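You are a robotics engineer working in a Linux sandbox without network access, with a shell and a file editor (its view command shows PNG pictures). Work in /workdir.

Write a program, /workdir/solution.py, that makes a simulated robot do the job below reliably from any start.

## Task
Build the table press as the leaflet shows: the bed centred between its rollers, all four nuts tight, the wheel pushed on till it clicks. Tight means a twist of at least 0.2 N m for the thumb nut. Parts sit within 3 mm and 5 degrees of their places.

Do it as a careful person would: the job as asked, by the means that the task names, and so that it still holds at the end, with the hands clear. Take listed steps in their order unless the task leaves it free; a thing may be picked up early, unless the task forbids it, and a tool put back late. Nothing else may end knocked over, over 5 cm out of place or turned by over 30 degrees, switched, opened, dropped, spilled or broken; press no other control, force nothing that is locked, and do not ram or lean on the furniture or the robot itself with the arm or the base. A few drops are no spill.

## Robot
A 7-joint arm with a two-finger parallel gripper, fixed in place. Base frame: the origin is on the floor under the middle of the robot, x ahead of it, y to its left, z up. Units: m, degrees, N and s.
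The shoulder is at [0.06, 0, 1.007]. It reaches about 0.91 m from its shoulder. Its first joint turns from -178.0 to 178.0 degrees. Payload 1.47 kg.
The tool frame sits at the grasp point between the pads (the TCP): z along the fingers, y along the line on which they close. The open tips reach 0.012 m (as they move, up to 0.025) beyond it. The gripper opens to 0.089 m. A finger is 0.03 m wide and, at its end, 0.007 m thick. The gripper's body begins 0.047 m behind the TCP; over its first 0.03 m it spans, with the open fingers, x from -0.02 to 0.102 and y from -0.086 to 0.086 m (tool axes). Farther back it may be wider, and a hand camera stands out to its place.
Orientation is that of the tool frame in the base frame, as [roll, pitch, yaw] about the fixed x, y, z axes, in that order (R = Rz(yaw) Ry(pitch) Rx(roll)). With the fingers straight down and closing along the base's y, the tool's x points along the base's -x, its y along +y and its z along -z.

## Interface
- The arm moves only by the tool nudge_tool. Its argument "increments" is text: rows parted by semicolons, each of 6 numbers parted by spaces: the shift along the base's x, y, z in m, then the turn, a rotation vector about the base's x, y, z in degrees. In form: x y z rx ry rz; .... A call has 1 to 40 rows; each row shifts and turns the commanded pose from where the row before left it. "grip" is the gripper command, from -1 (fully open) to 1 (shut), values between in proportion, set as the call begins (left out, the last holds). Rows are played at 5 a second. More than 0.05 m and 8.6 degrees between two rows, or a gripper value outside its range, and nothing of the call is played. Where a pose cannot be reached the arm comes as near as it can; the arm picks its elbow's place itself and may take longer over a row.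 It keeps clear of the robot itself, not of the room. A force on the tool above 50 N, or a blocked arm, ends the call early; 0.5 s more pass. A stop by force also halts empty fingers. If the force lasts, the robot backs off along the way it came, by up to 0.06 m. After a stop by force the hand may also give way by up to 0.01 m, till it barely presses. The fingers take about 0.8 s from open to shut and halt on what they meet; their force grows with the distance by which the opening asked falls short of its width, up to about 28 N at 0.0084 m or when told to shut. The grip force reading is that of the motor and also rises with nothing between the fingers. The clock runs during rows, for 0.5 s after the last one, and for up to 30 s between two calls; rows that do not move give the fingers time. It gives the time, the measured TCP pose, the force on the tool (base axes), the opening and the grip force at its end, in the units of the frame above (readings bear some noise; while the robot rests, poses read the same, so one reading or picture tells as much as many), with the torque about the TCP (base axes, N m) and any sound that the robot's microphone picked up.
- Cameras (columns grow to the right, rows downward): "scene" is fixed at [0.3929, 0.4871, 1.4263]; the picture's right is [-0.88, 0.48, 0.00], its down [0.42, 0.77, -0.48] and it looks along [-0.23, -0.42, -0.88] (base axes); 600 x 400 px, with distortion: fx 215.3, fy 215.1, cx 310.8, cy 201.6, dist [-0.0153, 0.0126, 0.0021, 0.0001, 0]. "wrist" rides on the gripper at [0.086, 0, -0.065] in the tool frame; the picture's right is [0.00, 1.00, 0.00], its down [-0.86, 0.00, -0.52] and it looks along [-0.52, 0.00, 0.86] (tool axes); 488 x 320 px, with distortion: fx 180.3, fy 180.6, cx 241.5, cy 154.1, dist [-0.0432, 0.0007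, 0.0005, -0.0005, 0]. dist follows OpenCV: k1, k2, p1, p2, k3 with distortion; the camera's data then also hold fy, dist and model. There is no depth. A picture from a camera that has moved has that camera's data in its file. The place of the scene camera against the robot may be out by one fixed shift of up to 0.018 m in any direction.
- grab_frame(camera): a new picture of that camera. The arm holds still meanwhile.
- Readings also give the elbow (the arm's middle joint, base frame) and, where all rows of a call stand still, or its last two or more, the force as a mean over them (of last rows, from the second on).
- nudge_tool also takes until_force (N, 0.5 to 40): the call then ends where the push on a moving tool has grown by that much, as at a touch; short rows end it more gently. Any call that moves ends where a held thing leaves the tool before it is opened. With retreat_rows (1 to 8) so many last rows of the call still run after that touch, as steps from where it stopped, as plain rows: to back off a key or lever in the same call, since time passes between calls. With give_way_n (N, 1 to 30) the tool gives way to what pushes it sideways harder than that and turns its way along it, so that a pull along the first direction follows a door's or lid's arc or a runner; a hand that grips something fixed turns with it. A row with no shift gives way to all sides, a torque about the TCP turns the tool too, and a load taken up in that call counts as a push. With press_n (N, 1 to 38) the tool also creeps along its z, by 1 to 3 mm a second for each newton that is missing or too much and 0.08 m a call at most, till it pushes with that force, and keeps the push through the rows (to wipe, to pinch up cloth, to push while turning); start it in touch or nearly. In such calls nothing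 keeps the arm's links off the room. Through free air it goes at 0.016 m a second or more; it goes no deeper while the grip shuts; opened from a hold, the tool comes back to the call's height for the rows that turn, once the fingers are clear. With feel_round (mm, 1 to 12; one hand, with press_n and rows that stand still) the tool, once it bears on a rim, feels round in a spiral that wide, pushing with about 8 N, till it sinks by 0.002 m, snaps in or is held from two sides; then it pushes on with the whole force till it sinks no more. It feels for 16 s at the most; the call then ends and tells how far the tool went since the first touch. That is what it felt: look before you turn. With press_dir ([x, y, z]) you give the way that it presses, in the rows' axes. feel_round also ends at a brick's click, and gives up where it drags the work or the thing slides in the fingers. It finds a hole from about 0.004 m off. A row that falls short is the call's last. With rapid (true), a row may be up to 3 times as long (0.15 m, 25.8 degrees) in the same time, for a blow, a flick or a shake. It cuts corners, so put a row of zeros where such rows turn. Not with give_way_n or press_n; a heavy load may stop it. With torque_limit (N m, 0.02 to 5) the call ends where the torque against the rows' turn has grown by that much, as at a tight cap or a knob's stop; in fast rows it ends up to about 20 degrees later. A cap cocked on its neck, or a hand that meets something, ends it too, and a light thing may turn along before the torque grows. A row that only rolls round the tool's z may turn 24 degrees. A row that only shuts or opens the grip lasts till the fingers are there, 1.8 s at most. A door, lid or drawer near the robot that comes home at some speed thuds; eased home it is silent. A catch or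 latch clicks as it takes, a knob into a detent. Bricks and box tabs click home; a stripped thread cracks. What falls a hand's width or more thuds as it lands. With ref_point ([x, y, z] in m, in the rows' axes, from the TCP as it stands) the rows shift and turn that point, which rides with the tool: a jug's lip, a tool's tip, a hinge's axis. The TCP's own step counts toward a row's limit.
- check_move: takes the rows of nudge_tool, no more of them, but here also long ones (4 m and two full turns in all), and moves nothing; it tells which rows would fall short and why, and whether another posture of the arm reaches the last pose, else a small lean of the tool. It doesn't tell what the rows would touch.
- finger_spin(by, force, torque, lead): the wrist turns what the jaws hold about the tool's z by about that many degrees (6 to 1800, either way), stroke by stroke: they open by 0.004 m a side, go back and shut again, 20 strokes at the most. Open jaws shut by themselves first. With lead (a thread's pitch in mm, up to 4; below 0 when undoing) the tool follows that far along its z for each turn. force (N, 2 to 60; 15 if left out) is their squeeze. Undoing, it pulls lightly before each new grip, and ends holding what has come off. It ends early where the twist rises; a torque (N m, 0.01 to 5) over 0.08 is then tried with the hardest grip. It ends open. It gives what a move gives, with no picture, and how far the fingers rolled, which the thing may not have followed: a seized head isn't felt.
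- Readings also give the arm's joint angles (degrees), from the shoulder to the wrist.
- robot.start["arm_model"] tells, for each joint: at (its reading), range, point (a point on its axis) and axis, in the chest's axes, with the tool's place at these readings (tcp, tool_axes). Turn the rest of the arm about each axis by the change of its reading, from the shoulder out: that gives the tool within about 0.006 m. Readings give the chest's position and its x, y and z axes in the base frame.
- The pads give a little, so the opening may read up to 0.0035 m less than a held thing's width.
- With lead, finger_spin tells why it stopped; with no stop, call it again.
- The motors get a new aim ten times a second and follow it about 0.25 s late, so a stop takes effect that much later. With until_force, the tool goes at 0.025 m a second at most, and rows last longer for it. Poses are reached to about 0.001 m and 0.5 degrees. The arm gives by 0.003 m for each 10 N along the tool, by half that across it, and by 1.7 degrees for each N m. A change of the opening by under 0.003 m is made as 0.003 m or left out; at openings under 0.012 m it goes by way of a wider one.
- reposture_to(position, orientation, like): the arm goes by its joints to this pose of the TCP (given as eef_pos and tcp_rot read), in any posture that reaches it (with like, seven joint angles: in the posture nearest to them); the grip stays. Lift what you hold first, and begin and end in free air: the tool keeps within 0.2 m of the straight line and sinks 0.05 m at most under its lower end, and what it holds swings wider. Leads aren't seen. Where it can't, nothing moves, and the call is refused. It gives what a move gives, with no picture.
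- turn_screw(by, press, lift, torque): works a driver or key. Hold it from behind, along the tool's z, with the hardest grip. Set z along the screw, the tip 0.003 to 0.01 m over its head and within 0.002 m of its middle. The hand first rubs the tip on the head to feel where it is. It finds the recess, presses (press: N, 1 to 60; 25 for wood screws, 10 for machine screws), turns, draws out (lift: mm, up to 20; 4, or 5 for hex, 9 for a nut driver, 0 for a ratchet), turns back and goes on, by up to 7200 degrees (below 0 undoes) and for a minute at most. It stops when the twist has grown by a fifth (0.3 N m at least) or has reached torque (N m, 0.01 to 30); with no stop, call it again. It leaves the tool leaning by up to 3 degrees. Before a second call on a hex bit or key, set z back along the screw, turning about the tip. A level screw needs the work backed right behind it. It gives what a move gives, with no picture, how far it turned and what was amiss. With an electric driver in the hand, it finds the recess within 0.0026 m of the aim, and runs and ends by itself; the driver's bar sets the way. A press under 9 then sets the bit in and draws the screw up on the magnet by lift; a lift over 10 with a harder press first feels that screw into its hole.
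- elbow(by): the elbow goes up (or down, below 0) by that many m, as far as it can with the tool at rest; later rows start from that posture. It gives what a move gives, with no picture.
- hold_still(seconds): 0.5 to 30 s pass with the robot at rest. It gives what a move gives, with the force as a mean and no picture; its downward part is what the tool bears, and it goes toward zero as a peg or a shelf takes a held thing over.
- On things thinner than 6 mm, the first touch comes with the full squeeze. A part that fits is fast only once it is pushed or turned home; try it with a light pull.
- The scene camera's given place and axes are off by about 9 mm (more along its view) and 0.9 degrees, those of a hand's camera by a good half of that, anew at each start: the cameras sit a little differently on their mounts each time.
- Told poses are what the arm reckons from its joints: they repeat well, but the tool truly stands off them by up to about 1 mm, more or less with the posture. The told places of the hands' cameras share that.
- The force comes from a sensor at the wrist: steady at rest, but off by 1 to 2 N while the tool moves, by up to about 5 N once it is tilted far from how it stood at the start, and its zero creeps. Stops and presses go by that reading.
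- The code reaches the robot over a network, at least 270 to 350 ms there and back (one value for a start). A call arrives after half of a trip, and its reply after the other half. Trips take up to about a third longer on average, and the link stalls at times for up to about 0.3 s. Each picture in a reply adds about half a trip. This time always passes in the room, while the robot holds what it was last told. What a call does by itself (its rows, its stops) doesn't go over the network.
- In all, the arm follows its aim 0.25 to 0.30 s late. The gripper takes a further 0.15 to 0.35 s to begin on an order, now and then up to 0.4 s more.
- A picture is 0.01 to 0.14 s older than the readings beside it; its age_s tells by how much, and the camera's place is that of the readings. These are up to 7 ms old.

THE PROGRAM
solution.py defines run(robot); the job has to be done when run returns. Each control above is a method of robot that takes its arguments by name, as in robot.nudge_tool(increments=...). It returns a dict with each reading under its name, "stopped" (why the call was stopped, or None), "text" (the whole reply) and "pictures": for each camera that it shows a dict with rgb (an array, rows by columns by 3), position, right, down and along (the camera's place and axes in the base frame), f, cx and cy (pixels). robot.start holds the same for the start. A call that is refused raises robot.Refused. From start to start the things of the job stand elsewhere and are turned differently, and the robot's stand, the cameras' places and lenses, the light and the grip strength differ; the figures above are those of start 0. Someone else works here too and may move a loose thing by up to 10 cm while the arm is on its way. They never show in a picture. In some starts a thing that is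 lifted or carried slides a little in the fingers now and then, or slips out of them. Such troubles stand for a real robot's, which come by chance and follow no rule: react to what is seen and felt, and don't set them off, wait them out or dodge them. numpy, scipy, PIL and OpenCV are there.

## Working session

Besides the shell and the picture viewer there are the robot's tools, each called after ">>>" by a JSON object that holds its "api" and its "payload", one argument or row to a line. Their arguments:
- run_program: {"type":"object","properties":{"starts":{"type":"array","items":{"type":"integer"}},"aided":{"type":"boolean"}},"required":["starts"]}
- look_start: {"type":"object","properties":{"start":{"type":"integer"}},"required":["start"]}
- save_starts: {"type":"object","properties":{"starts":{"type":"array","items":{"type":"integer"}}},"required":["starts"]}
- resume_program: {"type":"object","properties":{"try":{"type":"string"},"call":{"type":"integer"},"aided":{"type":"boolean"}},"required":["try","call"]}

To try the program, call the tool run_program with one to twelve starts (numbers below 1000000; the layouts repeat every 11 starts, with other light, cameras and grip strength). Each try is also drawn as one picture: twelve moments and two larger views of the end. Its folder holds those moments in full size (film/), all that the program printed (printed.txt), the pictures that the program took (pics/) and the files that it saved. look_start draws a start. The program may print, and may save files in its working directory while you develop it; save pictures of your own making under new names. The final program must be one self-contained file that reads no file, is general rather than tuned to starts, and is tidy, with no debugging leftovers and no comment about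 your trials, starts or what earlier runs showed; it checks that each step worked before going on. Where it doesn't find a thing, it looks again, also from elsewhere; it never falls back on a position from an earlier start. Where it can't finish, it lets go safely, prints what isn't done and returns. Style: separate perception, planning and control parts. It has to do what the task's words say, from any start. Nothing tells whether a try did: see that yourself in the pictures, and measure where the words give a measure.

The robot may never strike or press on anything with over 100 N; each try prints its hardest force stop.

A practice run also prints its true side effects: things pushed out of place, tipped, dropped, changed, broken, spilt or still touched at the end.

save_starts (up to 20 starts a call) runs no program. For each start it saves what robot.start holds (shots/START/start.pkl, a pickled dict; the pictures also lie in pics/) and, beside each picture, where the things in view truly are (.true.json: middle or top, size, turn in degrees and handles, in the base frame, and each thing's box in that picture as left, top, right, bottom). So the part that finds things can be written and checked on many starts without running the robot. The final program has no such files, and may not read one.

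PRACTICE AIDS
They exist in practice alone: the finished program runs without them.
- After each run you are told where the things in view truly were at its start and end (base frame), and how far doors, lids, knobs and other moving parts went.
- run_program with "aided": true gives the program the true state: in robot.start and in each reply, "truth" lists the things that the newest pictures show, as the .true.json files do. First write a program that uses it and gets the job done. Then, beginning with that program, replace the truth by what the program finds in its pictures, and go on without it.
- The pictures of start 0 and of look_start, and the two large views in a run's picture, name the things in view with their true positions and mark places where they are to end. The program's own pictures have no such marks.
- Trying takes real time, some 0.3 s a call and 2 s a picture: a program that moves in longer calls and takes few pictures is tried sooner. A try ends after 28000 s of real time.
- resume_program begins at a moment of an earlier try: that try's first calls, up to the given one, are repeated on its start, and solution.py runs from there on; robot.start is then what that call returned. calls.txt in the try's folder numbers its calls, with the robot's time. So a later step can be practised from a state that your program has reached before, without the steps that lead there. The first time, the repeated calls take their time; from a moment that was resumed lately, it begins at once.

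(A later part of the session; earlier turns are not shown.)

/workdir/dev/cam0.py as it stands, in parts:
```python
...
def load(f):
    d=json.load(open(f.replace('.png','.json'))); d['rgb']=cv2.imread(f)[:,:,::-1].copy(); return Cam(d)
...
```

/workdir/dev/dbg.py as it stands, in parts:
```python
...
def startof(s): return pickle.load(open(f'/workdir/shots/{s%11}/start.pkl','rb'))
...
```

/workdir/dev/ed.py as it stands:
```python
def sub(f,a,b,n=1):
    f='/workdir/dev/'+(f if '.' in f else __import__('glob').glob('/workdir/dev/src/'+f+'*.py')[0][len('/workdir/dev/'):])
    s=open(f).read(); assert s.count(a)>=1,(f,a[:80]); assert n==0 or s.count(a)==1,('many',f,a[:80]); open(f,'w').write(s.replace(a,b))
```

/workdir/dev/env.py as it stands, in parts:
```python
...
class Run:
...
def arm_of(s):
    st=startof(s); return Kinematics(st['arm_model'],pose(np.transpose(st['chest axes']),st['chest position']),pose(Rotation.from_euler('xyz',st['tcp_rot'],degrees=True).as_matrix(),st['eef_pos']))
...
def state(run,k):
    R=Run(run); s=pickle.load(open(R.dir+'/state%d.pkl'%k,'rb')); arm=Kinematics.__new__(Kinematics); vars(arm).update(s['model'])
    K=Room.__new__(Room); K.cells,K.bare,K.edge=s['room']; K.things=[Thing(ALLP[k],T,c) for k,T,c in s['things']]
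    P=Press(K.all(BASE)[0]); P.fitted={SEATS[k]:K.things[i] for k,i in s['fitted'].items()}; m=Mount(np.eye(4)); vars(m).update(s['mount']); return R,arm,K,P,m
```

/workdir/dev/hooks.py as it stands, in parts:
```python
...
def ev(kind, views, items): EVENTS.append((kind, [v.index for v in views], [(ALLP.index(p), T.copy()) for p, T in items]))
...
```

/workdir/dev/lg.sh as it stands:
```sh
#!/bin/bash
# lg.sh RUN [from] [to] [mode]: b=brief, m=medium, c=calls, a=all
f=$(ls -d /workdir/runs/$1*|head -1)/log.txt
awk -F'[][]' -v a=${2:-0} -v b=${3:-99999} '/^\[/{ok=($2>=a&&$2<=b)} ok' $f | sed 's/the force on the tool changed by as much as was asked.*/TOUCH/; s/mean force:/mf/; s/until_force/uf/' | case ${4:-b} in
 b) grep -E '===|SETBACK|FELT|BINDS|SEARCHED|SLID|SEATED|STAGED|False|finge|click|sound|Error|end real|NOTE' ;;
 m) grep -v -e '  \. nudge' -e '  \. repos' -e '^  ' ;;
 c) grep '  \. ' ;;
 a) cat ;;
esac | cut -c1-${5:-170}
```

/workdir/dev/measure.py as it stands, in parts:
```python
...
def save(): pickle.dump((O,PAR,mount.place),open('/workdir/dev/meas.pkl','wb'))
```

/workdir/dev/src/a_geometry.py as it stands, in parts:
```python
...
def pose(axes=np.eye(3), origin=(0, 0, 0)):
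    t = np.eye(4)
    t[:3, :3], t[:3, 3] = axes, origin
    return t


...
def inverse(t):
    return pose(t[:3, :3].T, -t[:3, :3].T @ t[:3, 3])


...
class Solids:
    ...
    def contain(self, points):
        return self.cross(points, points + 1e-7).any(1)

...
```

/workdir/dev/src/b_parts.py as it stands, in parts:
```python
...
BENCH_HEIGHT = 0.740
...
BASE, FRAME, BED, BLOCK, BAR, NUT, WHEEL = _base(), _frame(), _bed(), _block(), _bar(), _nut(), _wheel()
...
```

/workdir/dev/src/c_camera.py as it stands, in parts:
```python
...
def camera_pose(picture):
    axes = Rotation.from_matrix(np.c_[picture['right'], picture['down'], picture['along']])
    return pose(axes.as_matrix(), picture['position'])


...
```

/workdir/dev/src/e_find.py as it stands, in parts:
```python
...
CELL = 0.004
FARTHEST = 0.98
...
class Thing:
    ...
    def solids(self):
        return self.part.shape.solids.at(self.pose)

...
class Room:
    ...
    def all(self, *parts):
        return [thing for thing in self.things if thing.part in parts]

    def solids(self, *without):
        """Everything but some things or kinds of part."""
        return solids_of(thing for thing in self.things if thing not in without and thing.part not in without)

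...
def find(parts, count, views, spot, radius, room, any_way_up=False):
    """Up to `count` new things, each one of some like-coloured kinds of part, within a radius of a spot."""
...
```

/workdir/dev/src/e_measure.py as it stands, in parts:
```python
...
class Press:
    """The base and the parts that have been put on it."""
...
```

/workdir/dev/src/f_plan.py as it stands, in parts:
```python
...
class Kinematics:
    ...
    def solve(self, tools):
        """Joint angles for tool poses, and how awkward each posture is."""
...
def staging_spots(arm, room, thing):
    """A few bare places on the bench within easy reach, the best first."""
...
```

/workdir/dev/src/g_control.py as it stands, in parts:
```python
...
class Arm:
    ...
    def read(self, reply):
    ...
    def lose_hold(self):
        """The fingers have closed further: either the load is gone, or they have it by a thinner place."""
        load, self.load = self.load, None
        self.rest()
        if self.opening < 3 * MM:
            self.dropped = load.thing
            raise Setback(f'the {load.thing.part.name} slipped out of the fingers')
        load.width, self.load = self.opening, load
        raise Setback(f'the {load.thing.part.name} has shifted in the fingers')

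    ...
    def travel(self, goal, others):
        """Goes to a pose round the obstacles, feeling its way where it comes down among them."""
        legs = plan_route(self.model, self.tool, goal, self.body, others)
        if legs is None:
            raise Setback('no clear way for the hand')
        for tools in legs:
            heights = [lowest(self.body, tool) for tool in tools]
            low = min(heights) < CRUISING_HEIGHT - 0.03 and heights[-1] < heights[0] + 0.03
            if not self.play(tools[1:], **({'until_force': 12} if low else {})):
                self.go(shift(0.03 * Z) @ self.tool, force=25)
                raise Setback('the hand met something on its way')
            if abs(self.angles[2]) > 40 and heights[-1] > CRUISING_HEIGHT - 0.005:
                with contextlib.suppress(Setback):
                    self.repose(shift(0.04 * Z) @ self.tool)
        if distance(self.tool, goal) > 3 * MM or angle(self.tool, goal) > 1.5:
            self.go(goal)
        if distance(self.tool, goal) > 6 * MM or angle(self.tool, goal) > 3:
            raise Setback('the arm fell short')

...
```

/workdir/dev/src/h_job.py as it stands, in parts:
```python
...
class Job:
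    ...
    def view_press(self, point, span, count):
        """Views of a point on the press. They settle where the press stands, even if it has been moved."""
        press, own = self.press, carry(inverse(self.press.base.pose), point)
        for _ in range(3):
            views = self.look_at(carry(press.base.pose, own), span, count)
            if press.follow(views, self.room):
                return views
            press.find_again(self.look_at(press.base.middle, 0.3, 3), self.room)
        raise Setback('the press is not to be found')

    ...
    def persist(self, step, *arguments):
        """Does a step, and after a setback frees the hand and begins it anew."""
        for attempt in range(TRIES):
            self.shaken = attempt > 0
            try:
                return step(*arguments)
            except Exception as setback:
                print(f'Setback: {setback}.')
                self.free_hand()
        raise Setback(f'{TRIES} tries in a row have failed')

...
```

```bash
cd /workdir/dev && python3 - <<'E'
from ed import sub
sub('a_','''def inverse(t):
    return pose(t[:3, :3].T, -t[:3, :3].T @ t[:3, 3])''','''def inverse(t):
    return np.linalg.inv(t)''')
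E
cat > ev.sh <<'E'
#!/bin/bash
# ev.sh RUN [from] [to]: drop events
awk -F'[][]' -v a=${2:-0} -v b=${3:-99999} '/^\[/{ok=($2>=a&&$2<=b)} ok' /workdir/runs/$1/log.txt | grep -E 'DROP|SETBACK|SEARCHED|STAGED|GAVE|Error|SEATED' | grep -v -e 'slipped out' -e 'press is not' -e 'fell short' -e refused -e 'tries in' | python3 -c "
import sys,re
out=[]
for l in sys.stdin:
    l=re.sub(r'SEARCHED .* -> ','FOUND ',l.strip()).replace('NOTE ','')
    l=re.sub(r'(\d{2,})\.\d*',r'\1',l); l=re.sub(r'\s+',' ',l).replace('[ ','[').replace(' ]',']').replace('.]',']').replace('. ',' ')
    for a in ('side ','bearing ','bridge ','thumb ','star ','the ','plan '): l=l.replace(a,'')
    if 'SEATED' in l: l='OK '+l.split()[2]
    out.append(re.sub(r' tip \[[^]]*\]','',l))
print(' ; '.join(out))"
E
chmod +x ev.sh; for s in 4 5 6 7; do echo "#### $s"; ./ev.sh 023_start$s 0 1000; done
```

```text
#### 4
[62] DROP frame at [328 527 950] in base [-75 -216 210] ; [87] FOUND frame [370 506 793] up [-0 0 1] score 0.67 TRUE d[1 0 -1] tilt 0 ; OK frame ; OK frame ; [189] DROP bare roller at [524 169 922] in base [121 142 182] ; [213] FOUND bare roller [582 287 764] up [-0 0.58 -0.81] score 0.52 TRUE d[0 -1 -1] tilt 90 ; OK bare ; [269] DROP bed at [322 487 918] in base [-39 -199 178] ; [296] FOUND bed [359 493 765] up [-0.03 0.05 1] score 0.67 TRUE d[0 0 0] tilt 3 ; OK bed ; [355] DROP felted roller at [564 172 922] in base [99 174 182] ; [379] FOUND felted roller [585 205 764] up [0 0.25 0.97] score 0.54 TRUE d[0 -1 -1] tilt 90 ; OK felted ; [441] DROP block at [612 283 814] in base [-16 155 74] ; [467] FOUND block [612 282 759] up [-0 0 1] score 0.58 TRUE d[1 -1 -1] tilt 0 ; OK block ; [514] block STAGED cost 4.3 w28 lean 33/30 4.3s ; OK block ; [596] SETBACK no clear way for hand ; [628] FOUND bar [694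 -21 758] up [-0.01 0.09 1] score 0.62 TRUE d[0 -1 -1] tilt 5 ; [734] GAVE UP 7 bar ; [754] SETBACK press has been moved ; [756] SETBACK no clear way for hand ; [868] GAVE UP 8 bar ; [890] SETBACK press has been moved ; [915] FOUND nut [265 359 752] up [0.23 0.26 -0.94] score 0.62 TRUE d[0 0 0] tilt 160
#### 5
[61] DROP frame at [320 700 931] in base [-83 -323 192] ; [85] FOUND frame [184 706 763] up [-0.96 0.01 0.28] score 0.60 TRUE d[2 -1 10] tilt 74 ; [97] frame STAGED cost 5.2 w46 lean 16/0 36s ; [124] frame STAGED cost 8.4 w46 lean 30/60 2.7s ; OK frame ; [204] DROP frame at [38 666 845] in base [158 -470 104] ; [229] FOUND frame [-42 650 752] up [-0.98 -0 -0.2] score 0.61 TRUE d[1 0 0] tilt 102 ; [241] frame STAGED cost 9.0 w46 lean 42/60 1.6s ; [244] SETBACK hand met something on its way ; [247] SETBACK hand met something on its way ; [249] SETBACK hand met something on its way ; [249] SETBACK no viewpoint is within reach ; [252] SETBACK hand met something on its way ; [254] SETBACK hand met something on its way ; [254] SETBACK no viewpoint is within reach ; [255] GAVE UP 1 frame ; [257] SETBACK hand met something on its way ; [259] SETBACK hand met something on its way ; [261] SETBACK hand met something on its way ; [261] SETBACK no viewpoint is within reach ; [263] SETBACK hand met something on its way ; [265] SETBACK hand met something on its way ; [267] SETBACK hand met something on its way ; [287] FOUND block [730 365 751] up [0 -0 1] score 0.66 TRUE d[1 0 0] tilt 0 ; [287] block STAGED cost 0.8 w22 lean 15/15 42s ; [341] SETBACK block is not to be seen on its seat ; [349] SETBACK block is not to be seen on its seat ; [396] SETBACK block is not to be seen on its seat ; [404] SETBACK block is not to be seen on its seat ; [444] SETBACK block is not to be seen on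 its seat ; [450] SETBACK block is not to be seen on its seat ; [494] SETBACK block is not to be seen on its seat ; [495] GAVE UP 5 block ; OK bar ; [548] DROP bar at [398 357 917] in base [68 -5 176] ; [576] FOUND bar [399 355 882] up [0.01 -0 1] score 0.69 TRUE d[0 0 0] tilt 0 ; [611] SETBACK bar is not to be seen on its seat ; [616] SETBACK bar is not to be seen on its seat ; [634] SETBACK fingers met something bebar ; [684] SETBACK bar is not to be seen on its seat ; [685] GAVE UP 8 bar ; OK nut ; OK nut ; OK nut ; [791] nut STAGED cost 0.8 w26 lean 0/0 8.0s ; [803] DROP nut at [636 -60 833] in base [137 467 89] ; [827] FOUND nut [636 -60 748] up [0 -0 1] score 0.78 TRUE d[0 0 -1] tilt 0 ; [839] nut STAGED cost 0.8 w26 lean 0/0 26s ; [863] nut STAGED cost 0.8 w26 lean 0/0 8.6s ; [886] nut STAGED cost 0.8 w26 lean 0/0 9.5s ; [909] nut STAGED cost 0.8 w26 lean 0/0 14s ; [923] SETBACK nut does not come within reach ; [939] nut STAGED cost 0.8 w26 lean 0/0 10s ; [962] nut STAGED cost 0.8 w26 lean 0/0 16s ; [986] nut STAGED cost 0.8 w26 lean 0/0 7.8s
#### 6
[62] DROP frame at [308 537 988] in base [-43 166 248] ; [88] FOUND frame [370 546 757] up [-0.97 0.11 -0.21] score 0.70 TRUE d[1 0 -1] tilt 102 ; [101] frame STAGED cost 5.2 w46 lean 7/15 69s ; [126] frame STAGED cost 9.1 w46 lean 42/60 2.7s ; OK frame ; OK frame ; OK bare ; OK bed ; OK felted ; [347] DROP block at [483 286 865] in base [92 -108 124] ; [373] FOUND block [468 285 751] up [-0 0 1] score 0.55 TRUE d[1 0 0] tilt 0 ; OK block ; [438] DROP block at [654 335 834] in base [269 -85 94] ; [466] FOUND block [655 334 750] up [0 -0 1] score 0.59 TRUE d[1 -1 0] tilt 0 ; OK block ; OK bar ; OK bar ; OK nut ; OK nut ; OK nut ; [713] DROP nut at [530 220 921] in base [129 -180 180] ; [741] FOUND nut [423 251 747] up [-0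 -0 1] score 0.75 TRUE d[1 0 -1] tilt 0 ; OK nut ; [793] wheel STAGED cost 0.6 w28 lean 0/0 12s ; [803] DROP wheel at [654 179 872] in base [245 -240 133] ; [828] FOUND wheel [655 180 764] up [-0 -0 1] score 0.55 TRUE d[1 0 0] tilt 0 ; [841] wheel STAGED cost 0.6 w28 lean 0/0 5.4s
#### 7
OK frame ; [105] DROP frame at [131 827 834] in base [-72 541 94] ; [131] FOUND frame [121 883 752] up [-0.98 0.01 -0.2] score 0.58 TRUE d[0 0 -1] tilt 102 ; [147] frame STAGED None 3.8s ; [147] SETBACK no grasp suits frame ; [165] frame STAGED None 9.5s ; [165] SETBACK no grasp suits frame ; [183] frame STAGED None 3.7s ; [183] SETBACK no grasp suits frame ; [184] GAVE UP 1 frame ; [230] SETBACK block is not to be seen on its seat ; [237] SETBACK block is not to be seen on its seat ; [281] SETBACK block is not to be seen on its seat ; [288] SETBACK block is not to be seen on its seat ; [348] SETBACK block is not to be seen on its seat ; [355] SETBACK block is not to be seen on its seat ; [446] SETBACK block does not go on to its seat ; [451] GAVE UP 5 block ; [460] bar STAGED cost 2.4 w26 lean 15/15 20s ; [472] DROP bar at [472 248 960] in base [101 -111 220] ; [496] FOUND bar [494 214 755] up [-1 -0 0.01] score 0.50 TRUE d[0 -1 0] tilt 90 ; [508] bar STAGED cost 0.9 w26 lean 0/0 13s ; [532] bar STAGED cost 8.0 w15 lean 60/30 5.8s ; [722] SETBACK bar does not go on to its seat ; OK bar ; [892] SETBACK bar is not to be seen on its seat ; [897] SETBACK bar is not to be seen on its seat ; [942] SETBACK bar is not to be seen on its seat
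```

```bash
cd /workdir/dev && ./lg.sh 023_start5 241 250 a 230; echo; ./lg.sh 023_start3 100 112 a 230; echo;  ./lg.sh 023_start1 174 182 a 230
```

```text
[241] recognise side frame True v70,71,72 score 0.57 at [-42.65 650.03 752.38] up [-0.98 -0.   -0.2 ] moved [ 0.1  -0.08  0.03] TRUE d[1 0 0] tilt 102
[241] plan side frame STAGED cost 9.0 w46 tip [-4. 31. 42.] lean 42/60 1.6s
[242]   . nudge 1 {'grip': -0.226} t867 [-54.3 649.7 847. ] F [ 0.1 -0.4  0.1] M [0.05 0.01 0.  ] w54.2 j3 -6 j7 89 mf [0.04, -0.37, 0.11]
[243]   . nudge 40 {'uf': 12} t874 [-84.4 618.  814.4] F [-0.2 -0.7 -0.1] M [0.06 0.   0.02] w54.2 j3 14 j7 -32 stops so far: 1 | stopped in row 33: the arm was blocked (arm near the robot's body); the commanded pose is now the me
[244]   . nudge 4 {'uf': 25} t876 [-83.6 618.  844.3] F [ 0.1  0.  -0.2] M [-0.02  0.   -0.03] w54.2 j3 14 j7 -33 stops so far: 1
[244] SETBACK the hand met something on its way
[245]   . nudge 12 {'uf': 12} t878 [-84.6 618.  845.8] F [ 0.  -0.1 -0.2] M [ 0.01 -0.01 -0.01] w54.2 j3 14 j7 -33 stops so far: 2 | stopped in row 2: the arm was blocked (arm near the robot's body); the commanded pose is now the 
[246]   . nudge 6 {} t880 [-84.6 619.7 865.1] F [ 0.1 -0.2  2.2] M [0.06 0.15 0.01] w54.2 j3 14 j7 -34 stops so far: 3 | stopped in row 3: the arm was blocked (arm near the robot's body); the commanded pose is now the measured one
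[247]   . nudge 4 {'uf': 25} t882 [-84.2 618.  891.2] F [ 0.  -0.4 -0.1] M [ 0.04 -0.01  0.02] w54.2 j3 14 j7 -36 stops so far: 3
[247] SETBACK the hand met something on its way
[248]   . nudge 4 {} t884 [-84.1 618.  891.1] F [-0.3 -0.2  0.3] M [ 0.03 -0.01  0.01] w54.2 j3 14 j7 -36 stops so far: 4 | stopped in row 2: the arm was blocked (arm near the robot's body); the commanded pose is now the measured 
[249]   . nudge 4 {'uf': 25} t885 [-84.1 618.  890.9] F [-0.1 -0.1 -0.3] M [ 0.01 -0.03 -0.02] w54.2 j3 14 j7 -36 stops so far: 5 | stopped in row 1: the arm was blocked (arm near the robot's body); the commanded pose is now the m
[249] SETBACK the hand met something on its way
[249] SETBACK no viewpoint is within reach
[250]   . nudge 12 {'uf': 12} t886 [-84.1 618.  890.9] F [-0.1 -0.2 -0.2] M [ 0.02 -0.03 -0.01] w54.2 j3 14 j7 -36 stops so far: 6 | stopped in row 1: the arm was blocked (arm near the robot's body); the commanded pose is now the 

[100]   . nudge 9 {'uf': 20} t343 [366.3 590.8 815.5] F [ 1.1  0.2 -3.6] M [ 0.06  0.2  -0.01] w46.3 j3 40 j7 -86 
[101] held v37 sup 0.76 n 199  d [0.35 0.26 0.38] [-0.61  0.04  0.23]
[102]   . nudge 8 {} t347 [366.7 590.6 948.5] F [ 1.1  0.3 -3.7] M [ 0.05  0.18 -0.01] w46.3 j3 48 j7 -98 
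[103]   . repos 1 {} t349 [366.7 590.8 988.6] F [ 1.3  0.2 -3.4] M [ 0.05  0.22 -0.01] w46.3 j3 2 j7 -112 
[104]   . nudge 40 {'uf': 12} t366 [ 16.5 571.8 952.8] F [ 1.6  1.  -2.6] M [-0.18  0.28 -0.11] w46.3 j3 12 j7 116 
[105]   . nudge 8 {'uf': 12} t367 [ 13.1 571.6 953.3] F [ 1.   0.9 -2.5] M [-0.17  0.28 -0.1 ] w46.3 j3 12 j7 118 stops so far: 1 | stopped in row 3: the arm was blocked (arm near the robot's body); the commanded pose is now the m
[106]   . nudge 4 {'uf': 25} t369 [ 14.3 571.2 983.3] F [ 1.9  1.2 -2.9] M [-0.21  0.27 -0.15] w46.3 j3 12 j7 115 stops so far: 1
[106] SETBACK the hand met something on its way
[107]   . nudge 11 {'uf': 20} t372 [  14.1  571.5 1013.4] F [ 1.5  0.9 -2.9] M [-0.18  0.24 -0.11] w46.3 j3 12 j7 112 stops so far: 1
[108] held v38 sup 0.77 n 208 SLID d [2.19 0.41 3.03] [-0.96  2.18  0.26]
[109]   . nudge 10 {'uf': 12} t375 [  13.   571.3 1006.4] F [ 1.7  1.  -3.7] M [-0.2   0.21 -0.13] w46.3 j3 12 j7 113 stops so far: 2 | stopped in row 2: the arm was blocked (arm near the robot's body); the commanded pose is now t
[110]   . nudge 4 {'uf': 25} t376 [  13.   571.2 1007.1] F [ 1.7  1.2 -2.8] M [-0.21  0.28 -0.15] w46.3 j3 12 j7 113 stops so far: 3 | stopped in row 1: the arm was blocked (arm near the robot's body); the commanded pose is now th
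[110] SETBACK the hand met something on its way
[111]   . nudge 40 {'uf': 3} t385 [ 13.2 570.9 926.6] F [ 1.8  1.1 -3. ] M [-0.2   0.26 -0.12] w46.3 j3 12 j7 120 stops so far: 3
[112]   . nudge 40 {'uf': 3} t394 [ 13.4 571.2 846.8] F [ 1.7  0.9 -3.3] M [-0.17  0.21 -0.09] w46.3 j3 11 j7 127 stops so far: 3

[174]   . nudge 4 {} t598 [ 718.1 -113.7  780.4] F [ 1.1 -0.1 -0.9] M [-0.02  0.11 -0.08] w46.3 j3 -25 j7 -71 mf [1.29, -0.07, -0.79]
[175]   . nudge 9 {'uf': 20} t601 [ 718.6 -113.8  810.3] F [ 0.8  0.1 -4.8] M [-0.15 -0.02 -0.05] w46.3 j3 -25 j7 -73 
[176] held v52 sup 0.63 n 201  d [ 0.32 -0.11  0.03] [-0.11  0.14  0.28]
[177]   . nudge 8 {} t604 [ 718.1 -114.1  944.6] F [ 1.   0.1 -4.3] M [-0.1   0.02 -0.07] w46.3 j3 -27 j7 -82 
[178]   . nudge 28 {'uf': 12} t615 [ 700.1 -173.3  959. ] F [-1.  1. -1.] M [-0.48  0.03 -0.18] w46.3 j3 4 j7 -114 
[179]   . nudge 8 {'uf': 12} t621 [ 700.7 -173.8  836.3] F [-1.1  1.1  2.2] M [-0.33  0.04 -0.18] w46.8 j3 4 j7 -125 stopped in row 8: TOUCH
[180]   . nudge 4 {'uf': 25} t624 [ 700.6 -174.3  866.1] F [-1.1  0.7 -1. ] M [-0.47  0.02 -0.17] w46.8 j3 4 j7 -123 
[180] SETBACK the hand met something on its way
[181]   . nudge 12 {'uf': 20} t627 [ 701.2 -174.1  896. ] F [-1.   0.9 -1.1] M [-0.46  0.04 -0.18] w46.8 j3 4 j7 -120 
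[182] held v53 sup 0.19 n 202  d [0.04 0.09 0.74] [-0.83  0.06 -0.3 ]
```

View /workdir/runs/023_start1/film.png

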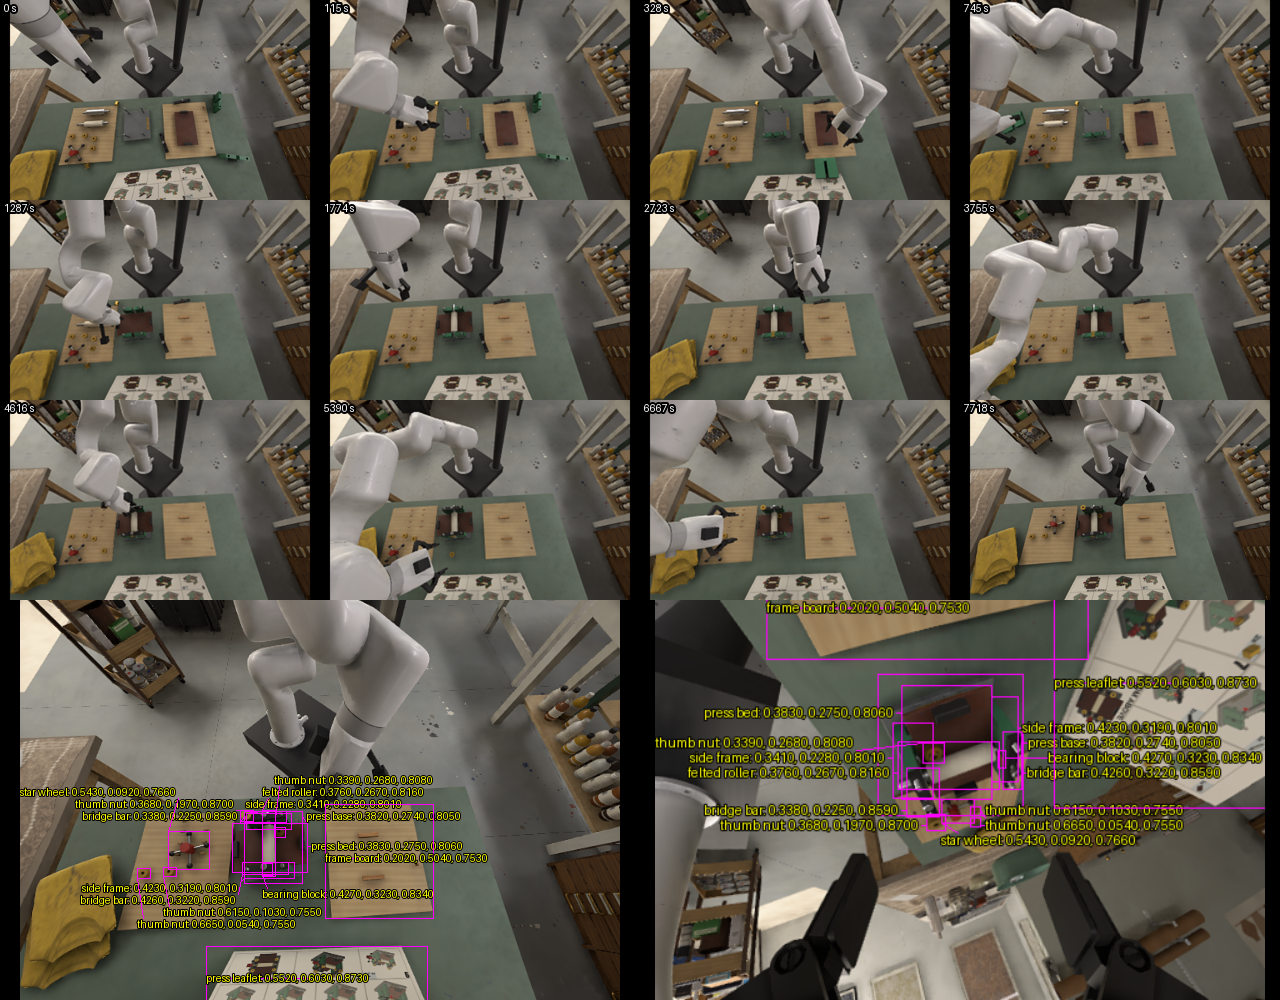

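```bash
cd /workdir/dev; grep -h "near the robot" /workdir/runs/02[23]*/log.txt | awk '{for(i=1;i<=NF;i++) if($i ~ /^t[0-9]+$/){print $(i+1),$(i+2),$(i+3),$(i+4)}}' | sed 's/F//;s/[][]//g' | awk '{printf "%d %d %d\n",$1/30,$2/30,$3/50}' | sort | uniq -c | sort -rn | head; sed -n 243,246p /workdir/runs/023_start5/calls.txt | cut -c1-200; python3 - <<'E'
import PIL.Image as I, glob, numpy as np
ims=[I.open(glob.glob(f'/workdir/shots/{s}/pics/*scene.png')[0]).convert('RGB') for s in (0,3,5,7)]
I.fromarray(np.vstack([np.hstack(ims[:2]),np.hstack(ims[2:])])).save('/workdir/pics/a.png')
import pickle
for s in (0,3,5,7):
    st=pickle.load(open(f'/workdir/shots/{s}/start.pkl','rb')); print(s,st['pictures']['scene']['position'],st['chest position'],st['joint angles'])
E
```

```text
     11 -2 20 17
     10 -2 20 18
      2 0 19 20
      2 -2 20 16
      1 0 19 19
243 874.2 s nudge_tool
244 876.5 s nudge_tool
245 877.9 s nudge_tool
246 879.8 s nudge_tool
0 [0.3929 0.4871 1.4263] [-0.0001, 0.0, 1.0069] [65.9, -49.6, -44.6, 121.3, -32.7, 97.3, -151.4]
3 [0.2179 0.6368 1.4257] [0.0001, 0.0, 1.007] [62.0, -10.8, 0.4, 98.0, 0.1, 92.7, -117.6]
5 [0.2218 0.6374 1.4253] [0.0, -0.0, 1.0069] [41.3, -10.8, 3.0, 103.2, 0.5, 87.5, -135.9]
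7 [ 0.4073 -0.4733  1.44  ] [0.0001, -0.0, 1.007] [76.6, -9.0, 0.4, 109.2, 0.1, 79.9, -103.0]
```

View /workdir/pics/a.png

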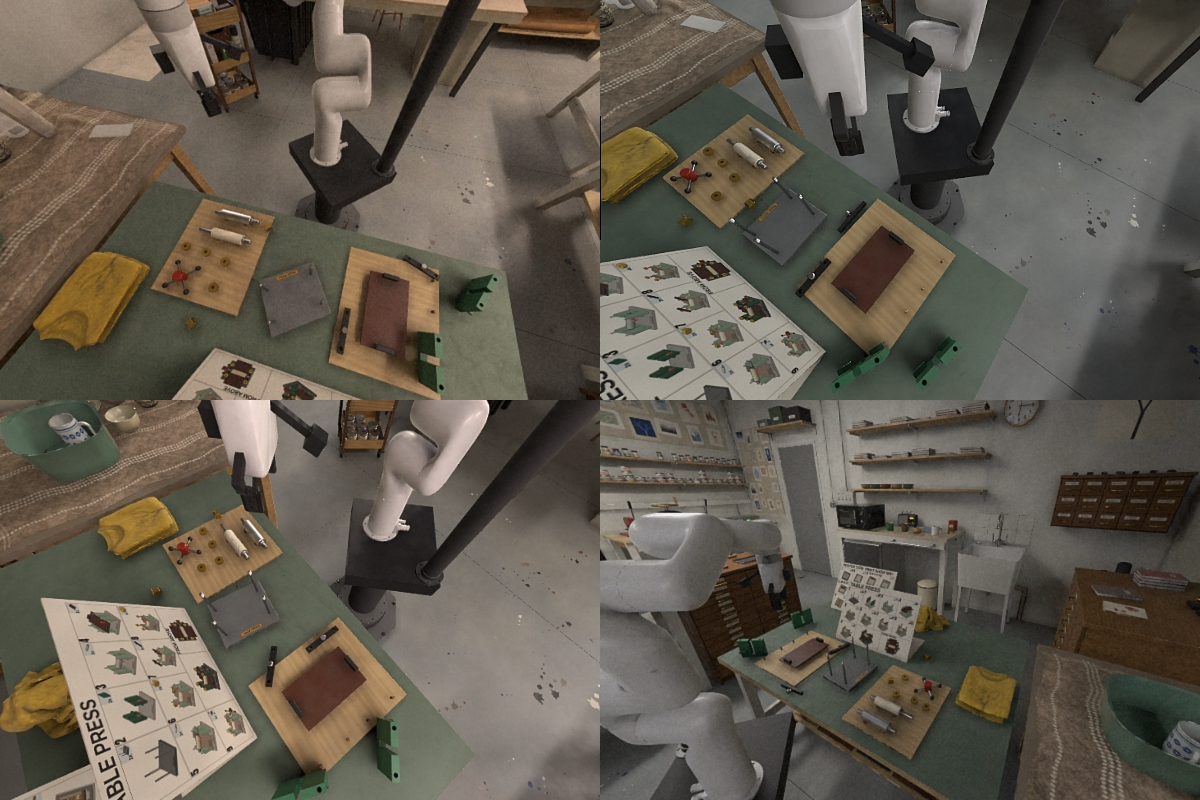

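```bash
cd /workdir/dev && cat > t31.py <<'E'
exec(open('/workdir/dev/env.py').read())
for s,px in ((0,(385,168)),(3,(382,153)),(5,(428,173))):
    p=startof(s)['pictures']['scene']; C=camera_pose(p); d=C[:3,:3]@[(px[0]-p['cx'])/p['f'],(px[1]-p['cy'])/p['f'],1]
    print(s,(C[:3,3]+d*(0.75-C[2,3])/d[2]).round(3))
print([ (s,np.round(startof(s)['pictures']['scene']['position'],2).tolist()) for s in range(11)])
for run,s in (('023_start3',3),('023_start5',5),('023_start0',0),('023_start1',1),('023_start4',4),('023_start7',7),('023_start6',6),('022_start22',0),('022_start23',1)):
    R=Run(run); arm=arm_of(s); T=[]
    for i,m in enumerate(R.meta):
        j=json.load(open(R.files[i][:-4]+'.json')) if os.path.exists(R.files[i][:-4]+'.json') else None
        if j: T.append((camera_pose(j)@inverse(m['mount'][0]),i))
    q=arm.solve(np.array([t for t,_ in T]))[0]; o=np.argsort(-q[:,0])[:4]
    print(run,'shoulder',arm.shoulder.round(3),[(T[k][1],q[k,[0,1,3,4,5]].round().astype(int).tolist()) for k in o],'min',q[:,0].min().round())
E
python3 t31.py; ./lg.sh 022_start22 165 180 a 250 | grep -v '^ '| head -12
```

```text
0 [-0.11   0.174  0.75 ]
3 [-0.083  0.183  0.75 ]
5 [-0.097  0.18   0.75 ]
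[(0, [0.39, 0.49, 1.43]), (1, [0.39, 0.49, 1.43]), (2, [0.4, -0.47, 1.44]), (3, [0.22, 0.64, 1.43]), (4, [0.39, 0.63, 1.27]), (5, [0.22, 0.64, 1.43]), (6, [0.39, -0.47, 1.28]), (7, [0.41, -0.47, 1.44]), (8, [0.41, -0.62, 1.28]), (9, [0.05, 0.49, 1.42]), (10, [0.23, -0.62, 1.28])]
023_start3 shoulder [0.06  0.    1.007] [(38, [115, 34, 76, -51, 99]), (59, [111, 39, 74, -24, 77]), (382, [108, 32, 100, -34, 59]), (383, [105, 33, 101, -35, 57])] min -0.0
023_start5 shoulder [0.06  0.    1.007] [(62, [110, 47, 61, -24, 81]), (70, [109, 32, 100, -45, 42]), (64, [108, 32, 100, -45, 41]), (56, [102, 32, 95, -41, 46])] min -28.0
023_start0 shoulder [0.06  0.    1.007] [(89, [119, -18, 143, 1, 20]), (150, [119, -19, 143, 0, 20]), (90, [103, 8, 110, 0, 32]), (151, [103, 8, 110, 0, 31])] min -115.0
023_start1 shoulder [0.06  0.    1.007] [(173, [119, -18, 146, -1, 16]), (338, [119, -19, 146, 0, 17]), (243, [119, -19, 146, -1, 17]), (383, [119, -19, 146, 0, 17])] min -115.0
023_start4 shoulder [ 0.06  -0.     1.007] [(560, [119, -17, 143, 0, 18]), (19, [105, 31, 92, -27, 65]), (561, [103, 9, 111, 0, 30]), (574, [100, -32, 149, -1, 36])] min -115.0
023_start7 shoulder [0.06  0.    1.007] [(17, [102, 14, 122, 0, 24]), (18, [101, 27, 95, 0, 58]), (21, [101, 32, 91, 0, 56]), (20, [100, 31, 91, 0, 59])] min -33.0
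023_start6 shoulder [0.06  0.    1.007] [(55, [93, 54, 51, 0, 75]), (4, [92, 1, 124, -1, 18]), (57, [92, 58, 45, 0, 78]), (58, [92, 58, 47, 0, 75])] min -35.0
022_start22 shoulder [0.06  0.    1.007] [(182, [119, -20, 144, 0, 20]), (270, [119, -20, 143, 0, 21]), (94, [119, -20, 143, 0, 21]), (226, [119, -20, 143, 0, 21])] min -115.0
022_start23 shoulder [0.06  0.    1.007] [(23, [121, 6, 128, -44, 47]), (93, [119, -18, 145, 0, 17]), (40, [119, -19, 145, 0, 18]), (137, [119, -18, 145, -2, 18])] min -115.0
[166]   . nudge 11 {} t440 [ 368.6  258.7 1030.2] F [-0.4  0.1 -0.3] M [ 0.02 -0.06 -0.02] w88.7 j3 32 j7 -24 
[168]   . nudge 11 {} t443 [ 197.8  376.9 1029.1] F [-0.2 -0.3 -0.3] M [ 0.08 -0.03 -0.01] w88.7 j3 38 j7 -31 
[170]   . nudge 11 {} t447 [ -10.3  396.5 1030.2] F [-0.4 -0.1 -0.2] M [ 0.05 -0.04 -0.01] w88.7 j3 44 j7 -37 
[171]   . repos 1 {} t449 [ -10.2  397.  1070.6] F [-0.4 -0.1  0.2] M [ 0.02 -0.06 -0.03] w88.7 j3 2 j7 -1 
[172]   . nudge 5 {'uf': 12} t452 [ -10.   395.3 1029.3] F [-0.4 -0.3  0.4] M [ 0.02 -0.05 -0.03] w88.7 j3 2 j7 -2 
[174]   . nudge 11 {} t456 [-147.6  344.2 1029.4] F [-0.5 -0.2  0.1] M [ 0.03 -0.07 -0.03] w88.7 j3 -40 j7 33 out of reach, approached as far as the arm can: row 7 (row 7: the arm would meet the robot's body; short by 0.019 m and 3.0 degrees)
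[175]   . nudge 7 {'uf': 12} t457 [-147.1  344.2 1029.3] F [-0.5 -0.3  0.2] M [ 0.04 -0.08 -0.03] w88.7 j3 -40 j7 33 out of reach, approached as far as the arm can: row 1 (row 1: the arm would meet the robot's body; short by 0.01 m and 2.0 degrees)
[175] SETBACK the arm fell short
[176]   . nudge 11 {} t459 [-247.9  453.7 1032.5] F [-0.4 -0.4  0.4] M [ 0.04 -0.08 -0.03] w88.7 j3 -48 j7 14 out of reach, approached as far as the arm can: row 8 (row 8: the arm would meet the robot's body; short by 0.021 m and 1.0 degrees)
[176] SETBACK the robot refused a move (it found no way there; nothing moved)
[177]   . nudge 5 {'uf': 12} t461 [-247.7  453.4 1032.4] F [-0.4 -0.1  0.4] M [ 0.   -0.08 -0.03] w88.7 j3 -48 j7 14 out of reach, approached as far as the arm can: row 1 (row 1: the arm would meet the robot's body; short by 0.01 m and 0.0 degrees)
[177] SETBACK the arm fell short
```

```bash
cd /workdir/dev && ./lg.sh 023_start0 218 232 a 200 | grep -v '^ '; cat > t32.py <<'E'
exec(open('/workdir/dev/env.py').read())
ims=[]
for run in sys.argv[1:]:
    R,arm,K,P,m=state(run,0)
    im=np.dstack([K.bare*120]*3).astype(np.uint8); c=K.cells.reshape(-1,2)
    im[K.solids().contain(np.c_[c,np.full(len(c),BENCH_HEIGHT+0.004)]).reshape(K.bare.shape)]=(200,160,90)
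    px=lambda p:tuple(((np.array(p[:2])+FARTHEST)/CELL).round().astype(int))
    im=np.ascontiguousarray(im)
    cv2.polylines(im,[np.array([px(p[0]) for p in K.edge])],True,(0,255,0),1)
    for k,s in enumerate(staging_spots(arm,K,K.all(FRAME)[0])): cv2.circle(im,px(s),18,(255,0,0) if k==0 else (255,128,128),1)
    cv2.circle(im,px(arm.shoulder),4,(255,255,255),-1)
    ims.append(im[150:,190:][::-1])
import PIL.Image as I
I.fromarray(np.vstack([np.hstack(ims[:4]),np.hstack(ims[4:])])).save('/workdir/pics/a.png')
E
python3 t32.py 023_start0 023_start1 023_start24 023_start3 023_start4 023_start5 023_start6 023_start7
```

```text
[218] held v68 sup 0.78 n 194  d [0.2  0.22 0.12] [-0.3   0.18  0.23]
[219]   . nudge 8 {} t763 [672.9 -67.2 937.7] F [-0.1  0.3 -3.4] M [-0.05  0.09  0.02] w46.4 j3 -27 j7 59 
[220]   . nudge 25 {'uf': 12} t769 [653.6 -54.3 930.8] F [ 0.5  1.3 -1.4] M [-0.25  0.07 -0.06] w35.6 j3 -52 j7 96 heard: thud | stopped in row 19: the held thing left the tool; the commanded pose is 
[221]   . nudge 4 {} t771 [653.6 -54.3 930.8] F [ 0.4  1.2 -1.3] M [-0.23  0.06 -0.05] w0.0 j3 -52 j7 96 mf [0.46, 1.23, -1.2] | heard: thud, thud
[221] SETBACK the side frame slipped out of the fingers
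[222]   . nudge 1 {'grip': 0.798} t772 [653.6 -54.3 930.8] F [ 0.5  1.2 -1.2] M [-0.23  0.06 -0.05] w10.0 j3 -52 j7 96 mf [0.45, 1.24, -1.2]
[223]   . nudge 11 {'uf': 12} t775 [659.9 -17.8 964.4] F [ 0.1  0.9 -1.2] M [-0.2   0.02 -0.01] w10.0 j3 -51 j7 95 
[224]   . nudge 19 {} t780 [589.8 -98.5 916.4] F [ 0.4  0.1 -0.4] M [0.01 0.03 0.  ] w10.0 j3 -53 j7 104 
[225]   . nudge 1 {'grip': -1.0} t782 [589.9 -98.5 916.4] F [ 0.2  0.2 -0.3] M [0.01 0.   0.  ] w88.8 j3 -53 j7 104 mf [0.26, 0.13, -0.33]
[227]   . nudge 12 {} t786 [ 667.  -193.3  898.9] F [-0.1  0.4 -0.4] M [-0.02 -0.03  0.02] w88.8 j3 -29 j7 57 
[229]   . nudge 11 {} t790 [ 697.8 -112.7  935.4] F [ 0.   0.7 -0.3] M [-0.1  -0.01  0.02] w88.8 j3 -33 j7 46 
[231]   . nudge 40 {'uf': 12} t800 [620.9  52.5 884.5] F [ 0.5  0.4 -0.3] M [-0.04  0.05 -0.04] w88.8 j3 -18 j7 -70 
[232]   . nudge 2 {'uf': 12} t802 [620.1  52.5 884.5] F [ 0.4  0.7 -0.3] M [-0.06  0.06 -0.06] w88.8 j3 -18 j7 -70 
```

View /workdir/pics/a.png

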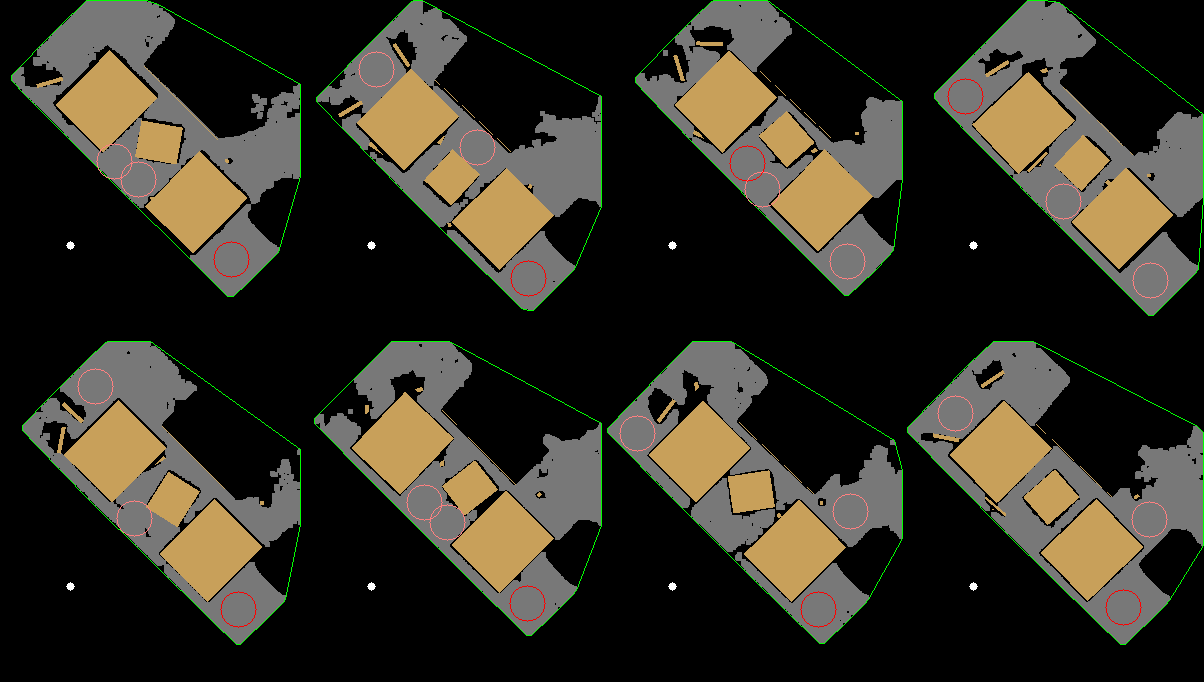

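```bash
cd /workdir/dev && python3 - <<'E'
import re
for s in (24,0,1,3,4,5,6,7):
    L=open(f'/workdir/runs/023_start{s}/log.txt').read().split('\n'); plan=''
    for i,l in enumerate(L):
        if '] plan ' in l: plan=l; pi=i
        if ('slipped out' in l or 'shifted in' in l or 'has slid' in l) and not any('DROP' in x for x in L[i-5:i]):
            print(s,l[:60],'|',plan[:100]); print('     ',L[i-2][:150])
        if 'SLID' in l or (' held v' in l and float(l.split('sup ')[1][:4])<0.4): print('  ',s,re.sub(' +',' ',l)[:90],'|',plan[plan.find('plan')+5:][:70])
E
```

```text
   24 [190] held v57 sup 0.62 n 155 SLID d [ 0.23 -0.08 -1.68] [-0.02 1.02 -0.14] | bare roller final cost 1.1 w32 tip [-0.  0. 10.] lean 2/0 3.1s
   24 [422] held v109 sup 0.37 n 111 d [-0.19 -0.12 -0. ] [ 0.07 -0.04 -0.11] | bearing block final cost 0.8 w23 tip [ 0. -0. 14.] lean 8/7 1.0s
24 [549] SETBACK the thumb nut slipped out of the fingers | [535] plan thumb nut final cost 1.0 w26 tip [-0.  0.  4.] lean 0/0 3.4s
      [548]   . nudge 15 {} t1645 [590.2 352.2 935.3] F [ 0.2 -0.2 -1.2] M [0.04 0.03 0.  ] w0.0 j3 -20 j7 20 heard: thud | stopped in row 6: the held thing
24 [731] SETBACK the thumb nut slipped out of the fingers | [721] plan thumb nut final cost 1.0 w26 tip [-0.  0.  2.] lean 0/0 1.3s
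      [730]   . nudge 9 {'until_force': 20} t2313 [417.2 231.7 799. ] F [ 0.8  0.1 -1. ] M [0.02 0.1  0.01] w0.0 j3 -7 j7 -96 stopped in row 9: the held thi
0 [221] SETBACK the side frame slipped out of the fingers | [209] plan side frame STAGED cost 8.3 w46 tip [ 4. 31. 42.] lean 30/60 4.9s
      [220]   . nudge 25 {'until_force': 12} t769 [653.6 -54.3 930.8] F [ 0.5  1.3 -1.4] M [-0.25  0.07 -0.06] w35.6 j3 -52 j7 96 heard: thud | stopped in r
0 [590] SETBACK the bearing block slipped out of the fingers | [578] plan bearing block final cost 0.4 w23 tip [ 0. -0.  6.] lean 0/0 1.0s
      [589]   . nudge 28 {} t1980 [631.9   8.8 936.8] F [0.  0.3 0.1] M [-0.01 -0.01  0.01] w0.0 j3 -9 j7 -10 heard: thud | stopped in row 6: the held thing
0 [944] SETBACK the thumb nut slipped out of the fingers | [935] plan thumb nut final cost 0.8 w26 tip [-0.  0.  2.] lean 0/0 2.7s
      [943]   . nudge 9 {'until_force': 20} t3046 [550.6 225.6 806.6] F [ 0.3  0.3 -0.3] M [-0.02  0.06  0.04] w0.0 j3 -2 j7 48 stopped in row 9: the held t
   1 [182] held v53 sup 0.19 n 202 d [0.04 0.09 0.74] [-0.83 0.06 -0.3 ] | side frame STAGED cost 9.1 w46 tip [ -4. -31.  42.] lean 42/60 5.1s
1 [1384] SETBACK the thumb nut slipped out of the fingers | [1372] plan thumb nut final cost 0.8 w26 tip [-0.  0.  2.] lean 0/0 1.7s
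      [1383]   . nudge 9 {'until_force': 20} t4690 [592.  245.5 807. ] F [-0.9  1.   0.5] M [-0.12 -0.13  0.01] w0.0 j3 12 j7 -7 stopped in row 9: the held 
   1 [1521] held v498 sup 0.52 n 101 SLID d [-3.54 0.1 7.04] [-0.11 3.75 0.07] | thumb nut STAGED cost 12.2 w26 tip [-4.  0.  1.] lean 61/30 34.7s
   1 [1550] held v504 sup 0.68 n 62 SLID d [-3.82 -0.11 4.05] [ 0.07 -0.1 0.05] | thumb nut STAGED cost 5.2 w26 tip [ 4.  0. 14.] lean 30/60 2.9s
   3 [108] held v38 sup 0.77 n 208 SLID d [2.19 0.41 3.03] [-0.96 2.18 0.26] | side frame STAGED cost 8.8 w46 tip [ -4. -31.  42.] lean 34/60 5.2s
   3 [143] held v46 sup 0.71 n 183 SLID d [-0.46 0.02 4.18] [ 0.03 -1.77 0.18] | side frame final cost 0.9 w16 tip [ 0.  5. 62.] lean 15/15 0.4s
3 [620] SETBACK the bearing block slipped out of the fingers | [607] plan bearing block STAGED cost 0.8 w23 tip [ 0. -0. 14.] lean 0/0 50.4s
      [619]   . nudge 33 {} t1989 [592.4 381.3 942.6] F [-0.1 -2.5 -1.3] M [0.37 0.01 0.02] w0.0 j3 2 j7 -57 heard: thud | stops so far: 3 | stopped in row 
3 [670] SETBACK the bearing block slipped out of the fingers | [658] plan bearing block STAGED cost 4.3 w23 tip [0. 2. 8.] lean 52/38 41.5s
      [669]   . nudge 9 {'until_force': 20} t2197 [627.9 351.9 800.1] F [-0.4 -2.  -2. ] M [ 0.38  0.06 -0.09] w0.0 j3 5 j7 -122 stops so far: 3 | stopped i
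3 [794] SETBACK the bridge bar slipped out of the fingers | [780] plan bridge bar final cost 8.0 w15 tip [-8.  0. 11.] lean 60/30 4.5s
      [793]   . nudge 33 {'until_force': 12} t2659 [171.3 524.3 908.5] F [-0.9 -1.7 -2.3] M [ 0.14  0.18 -0.14] w0.0 j3 -8 j7 -98 stops so far: 3 | stopped 
3 [1383] SETBACK the thumb nut slipped out of the fingers | [1365] plan thumb nut final cost 0.8 w26 tip [-0.  0.  2.] lean 0/1 0.8s
      [1382]   . nudge 40 {} t4705 [210.5 490.3 944.9] F [ 2.  -1.5 -0.8] M [0.22 0.34 0.01] w0.0 j3 21 j7 -28 heard: thud | stops so far: 3 | stopped in ro
3 [1591] SETBACK the star wheel slipped out of the fingers | [1576] plan star wheel final cost 5.0 w28 tip [-12.   0.  17.] lean 60/41 0.4s
      [1590]   . nudge 16 {} t5408 [667.5 253.3 972. ] F [2.5 0.4 0.8] M [ 0.04  0.32 -0.22] w0.0 j3 7 j7 66 heard: thud | stops so far: 3 | stopped in row 
4 [603] SETBACK the bridge bar slipped out of the fingers | [583] plan bridge bar final cost 6.9 w16 tip [ 0. 43.  5.] lean 15/15 9.7s
      [602]   . nudge 28 {} t1862 [668.6   8.1 936.7] F [ 0.5 -1.3  1.1] M [0.21 0.07 0.  ] w0.0 j3 -54 j7 42 heard: thud | stopped in row 14: the held thin
4 [894] SETBACK the thumb nut slipped out of the fingers | [877] plan thumb nut final cost 0.8 w26 tip [-0.  0.  2.] lean 0/0 3.7s
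      [893]   . nudge 40 {} t2800 [296.6 315.8 932.1] F [-0.2  0.   1.9] M [ 0.01 -0.07 -0.01] w0.0 j3 10 j7 -94 heard: thud | stopped in row 38: the held t
   7 [62] held v22 sup 0.66 n 182 SLID d [0.26 0.14 6.27] [-0.21 -0.17 0.07] | side frame final cost 0.4 w16 tip [ 0.  0. 58.] lean 0/0 3.2s
   7 [315] held v89 sup 0.38 n 109 d [-0.61 0.14 -0.73] [ 0.03 -0.12 -0.08] | bearing block final cost 0.6 w23 tip [ 0. -0. 10.] lean 2/0 0.4s
```

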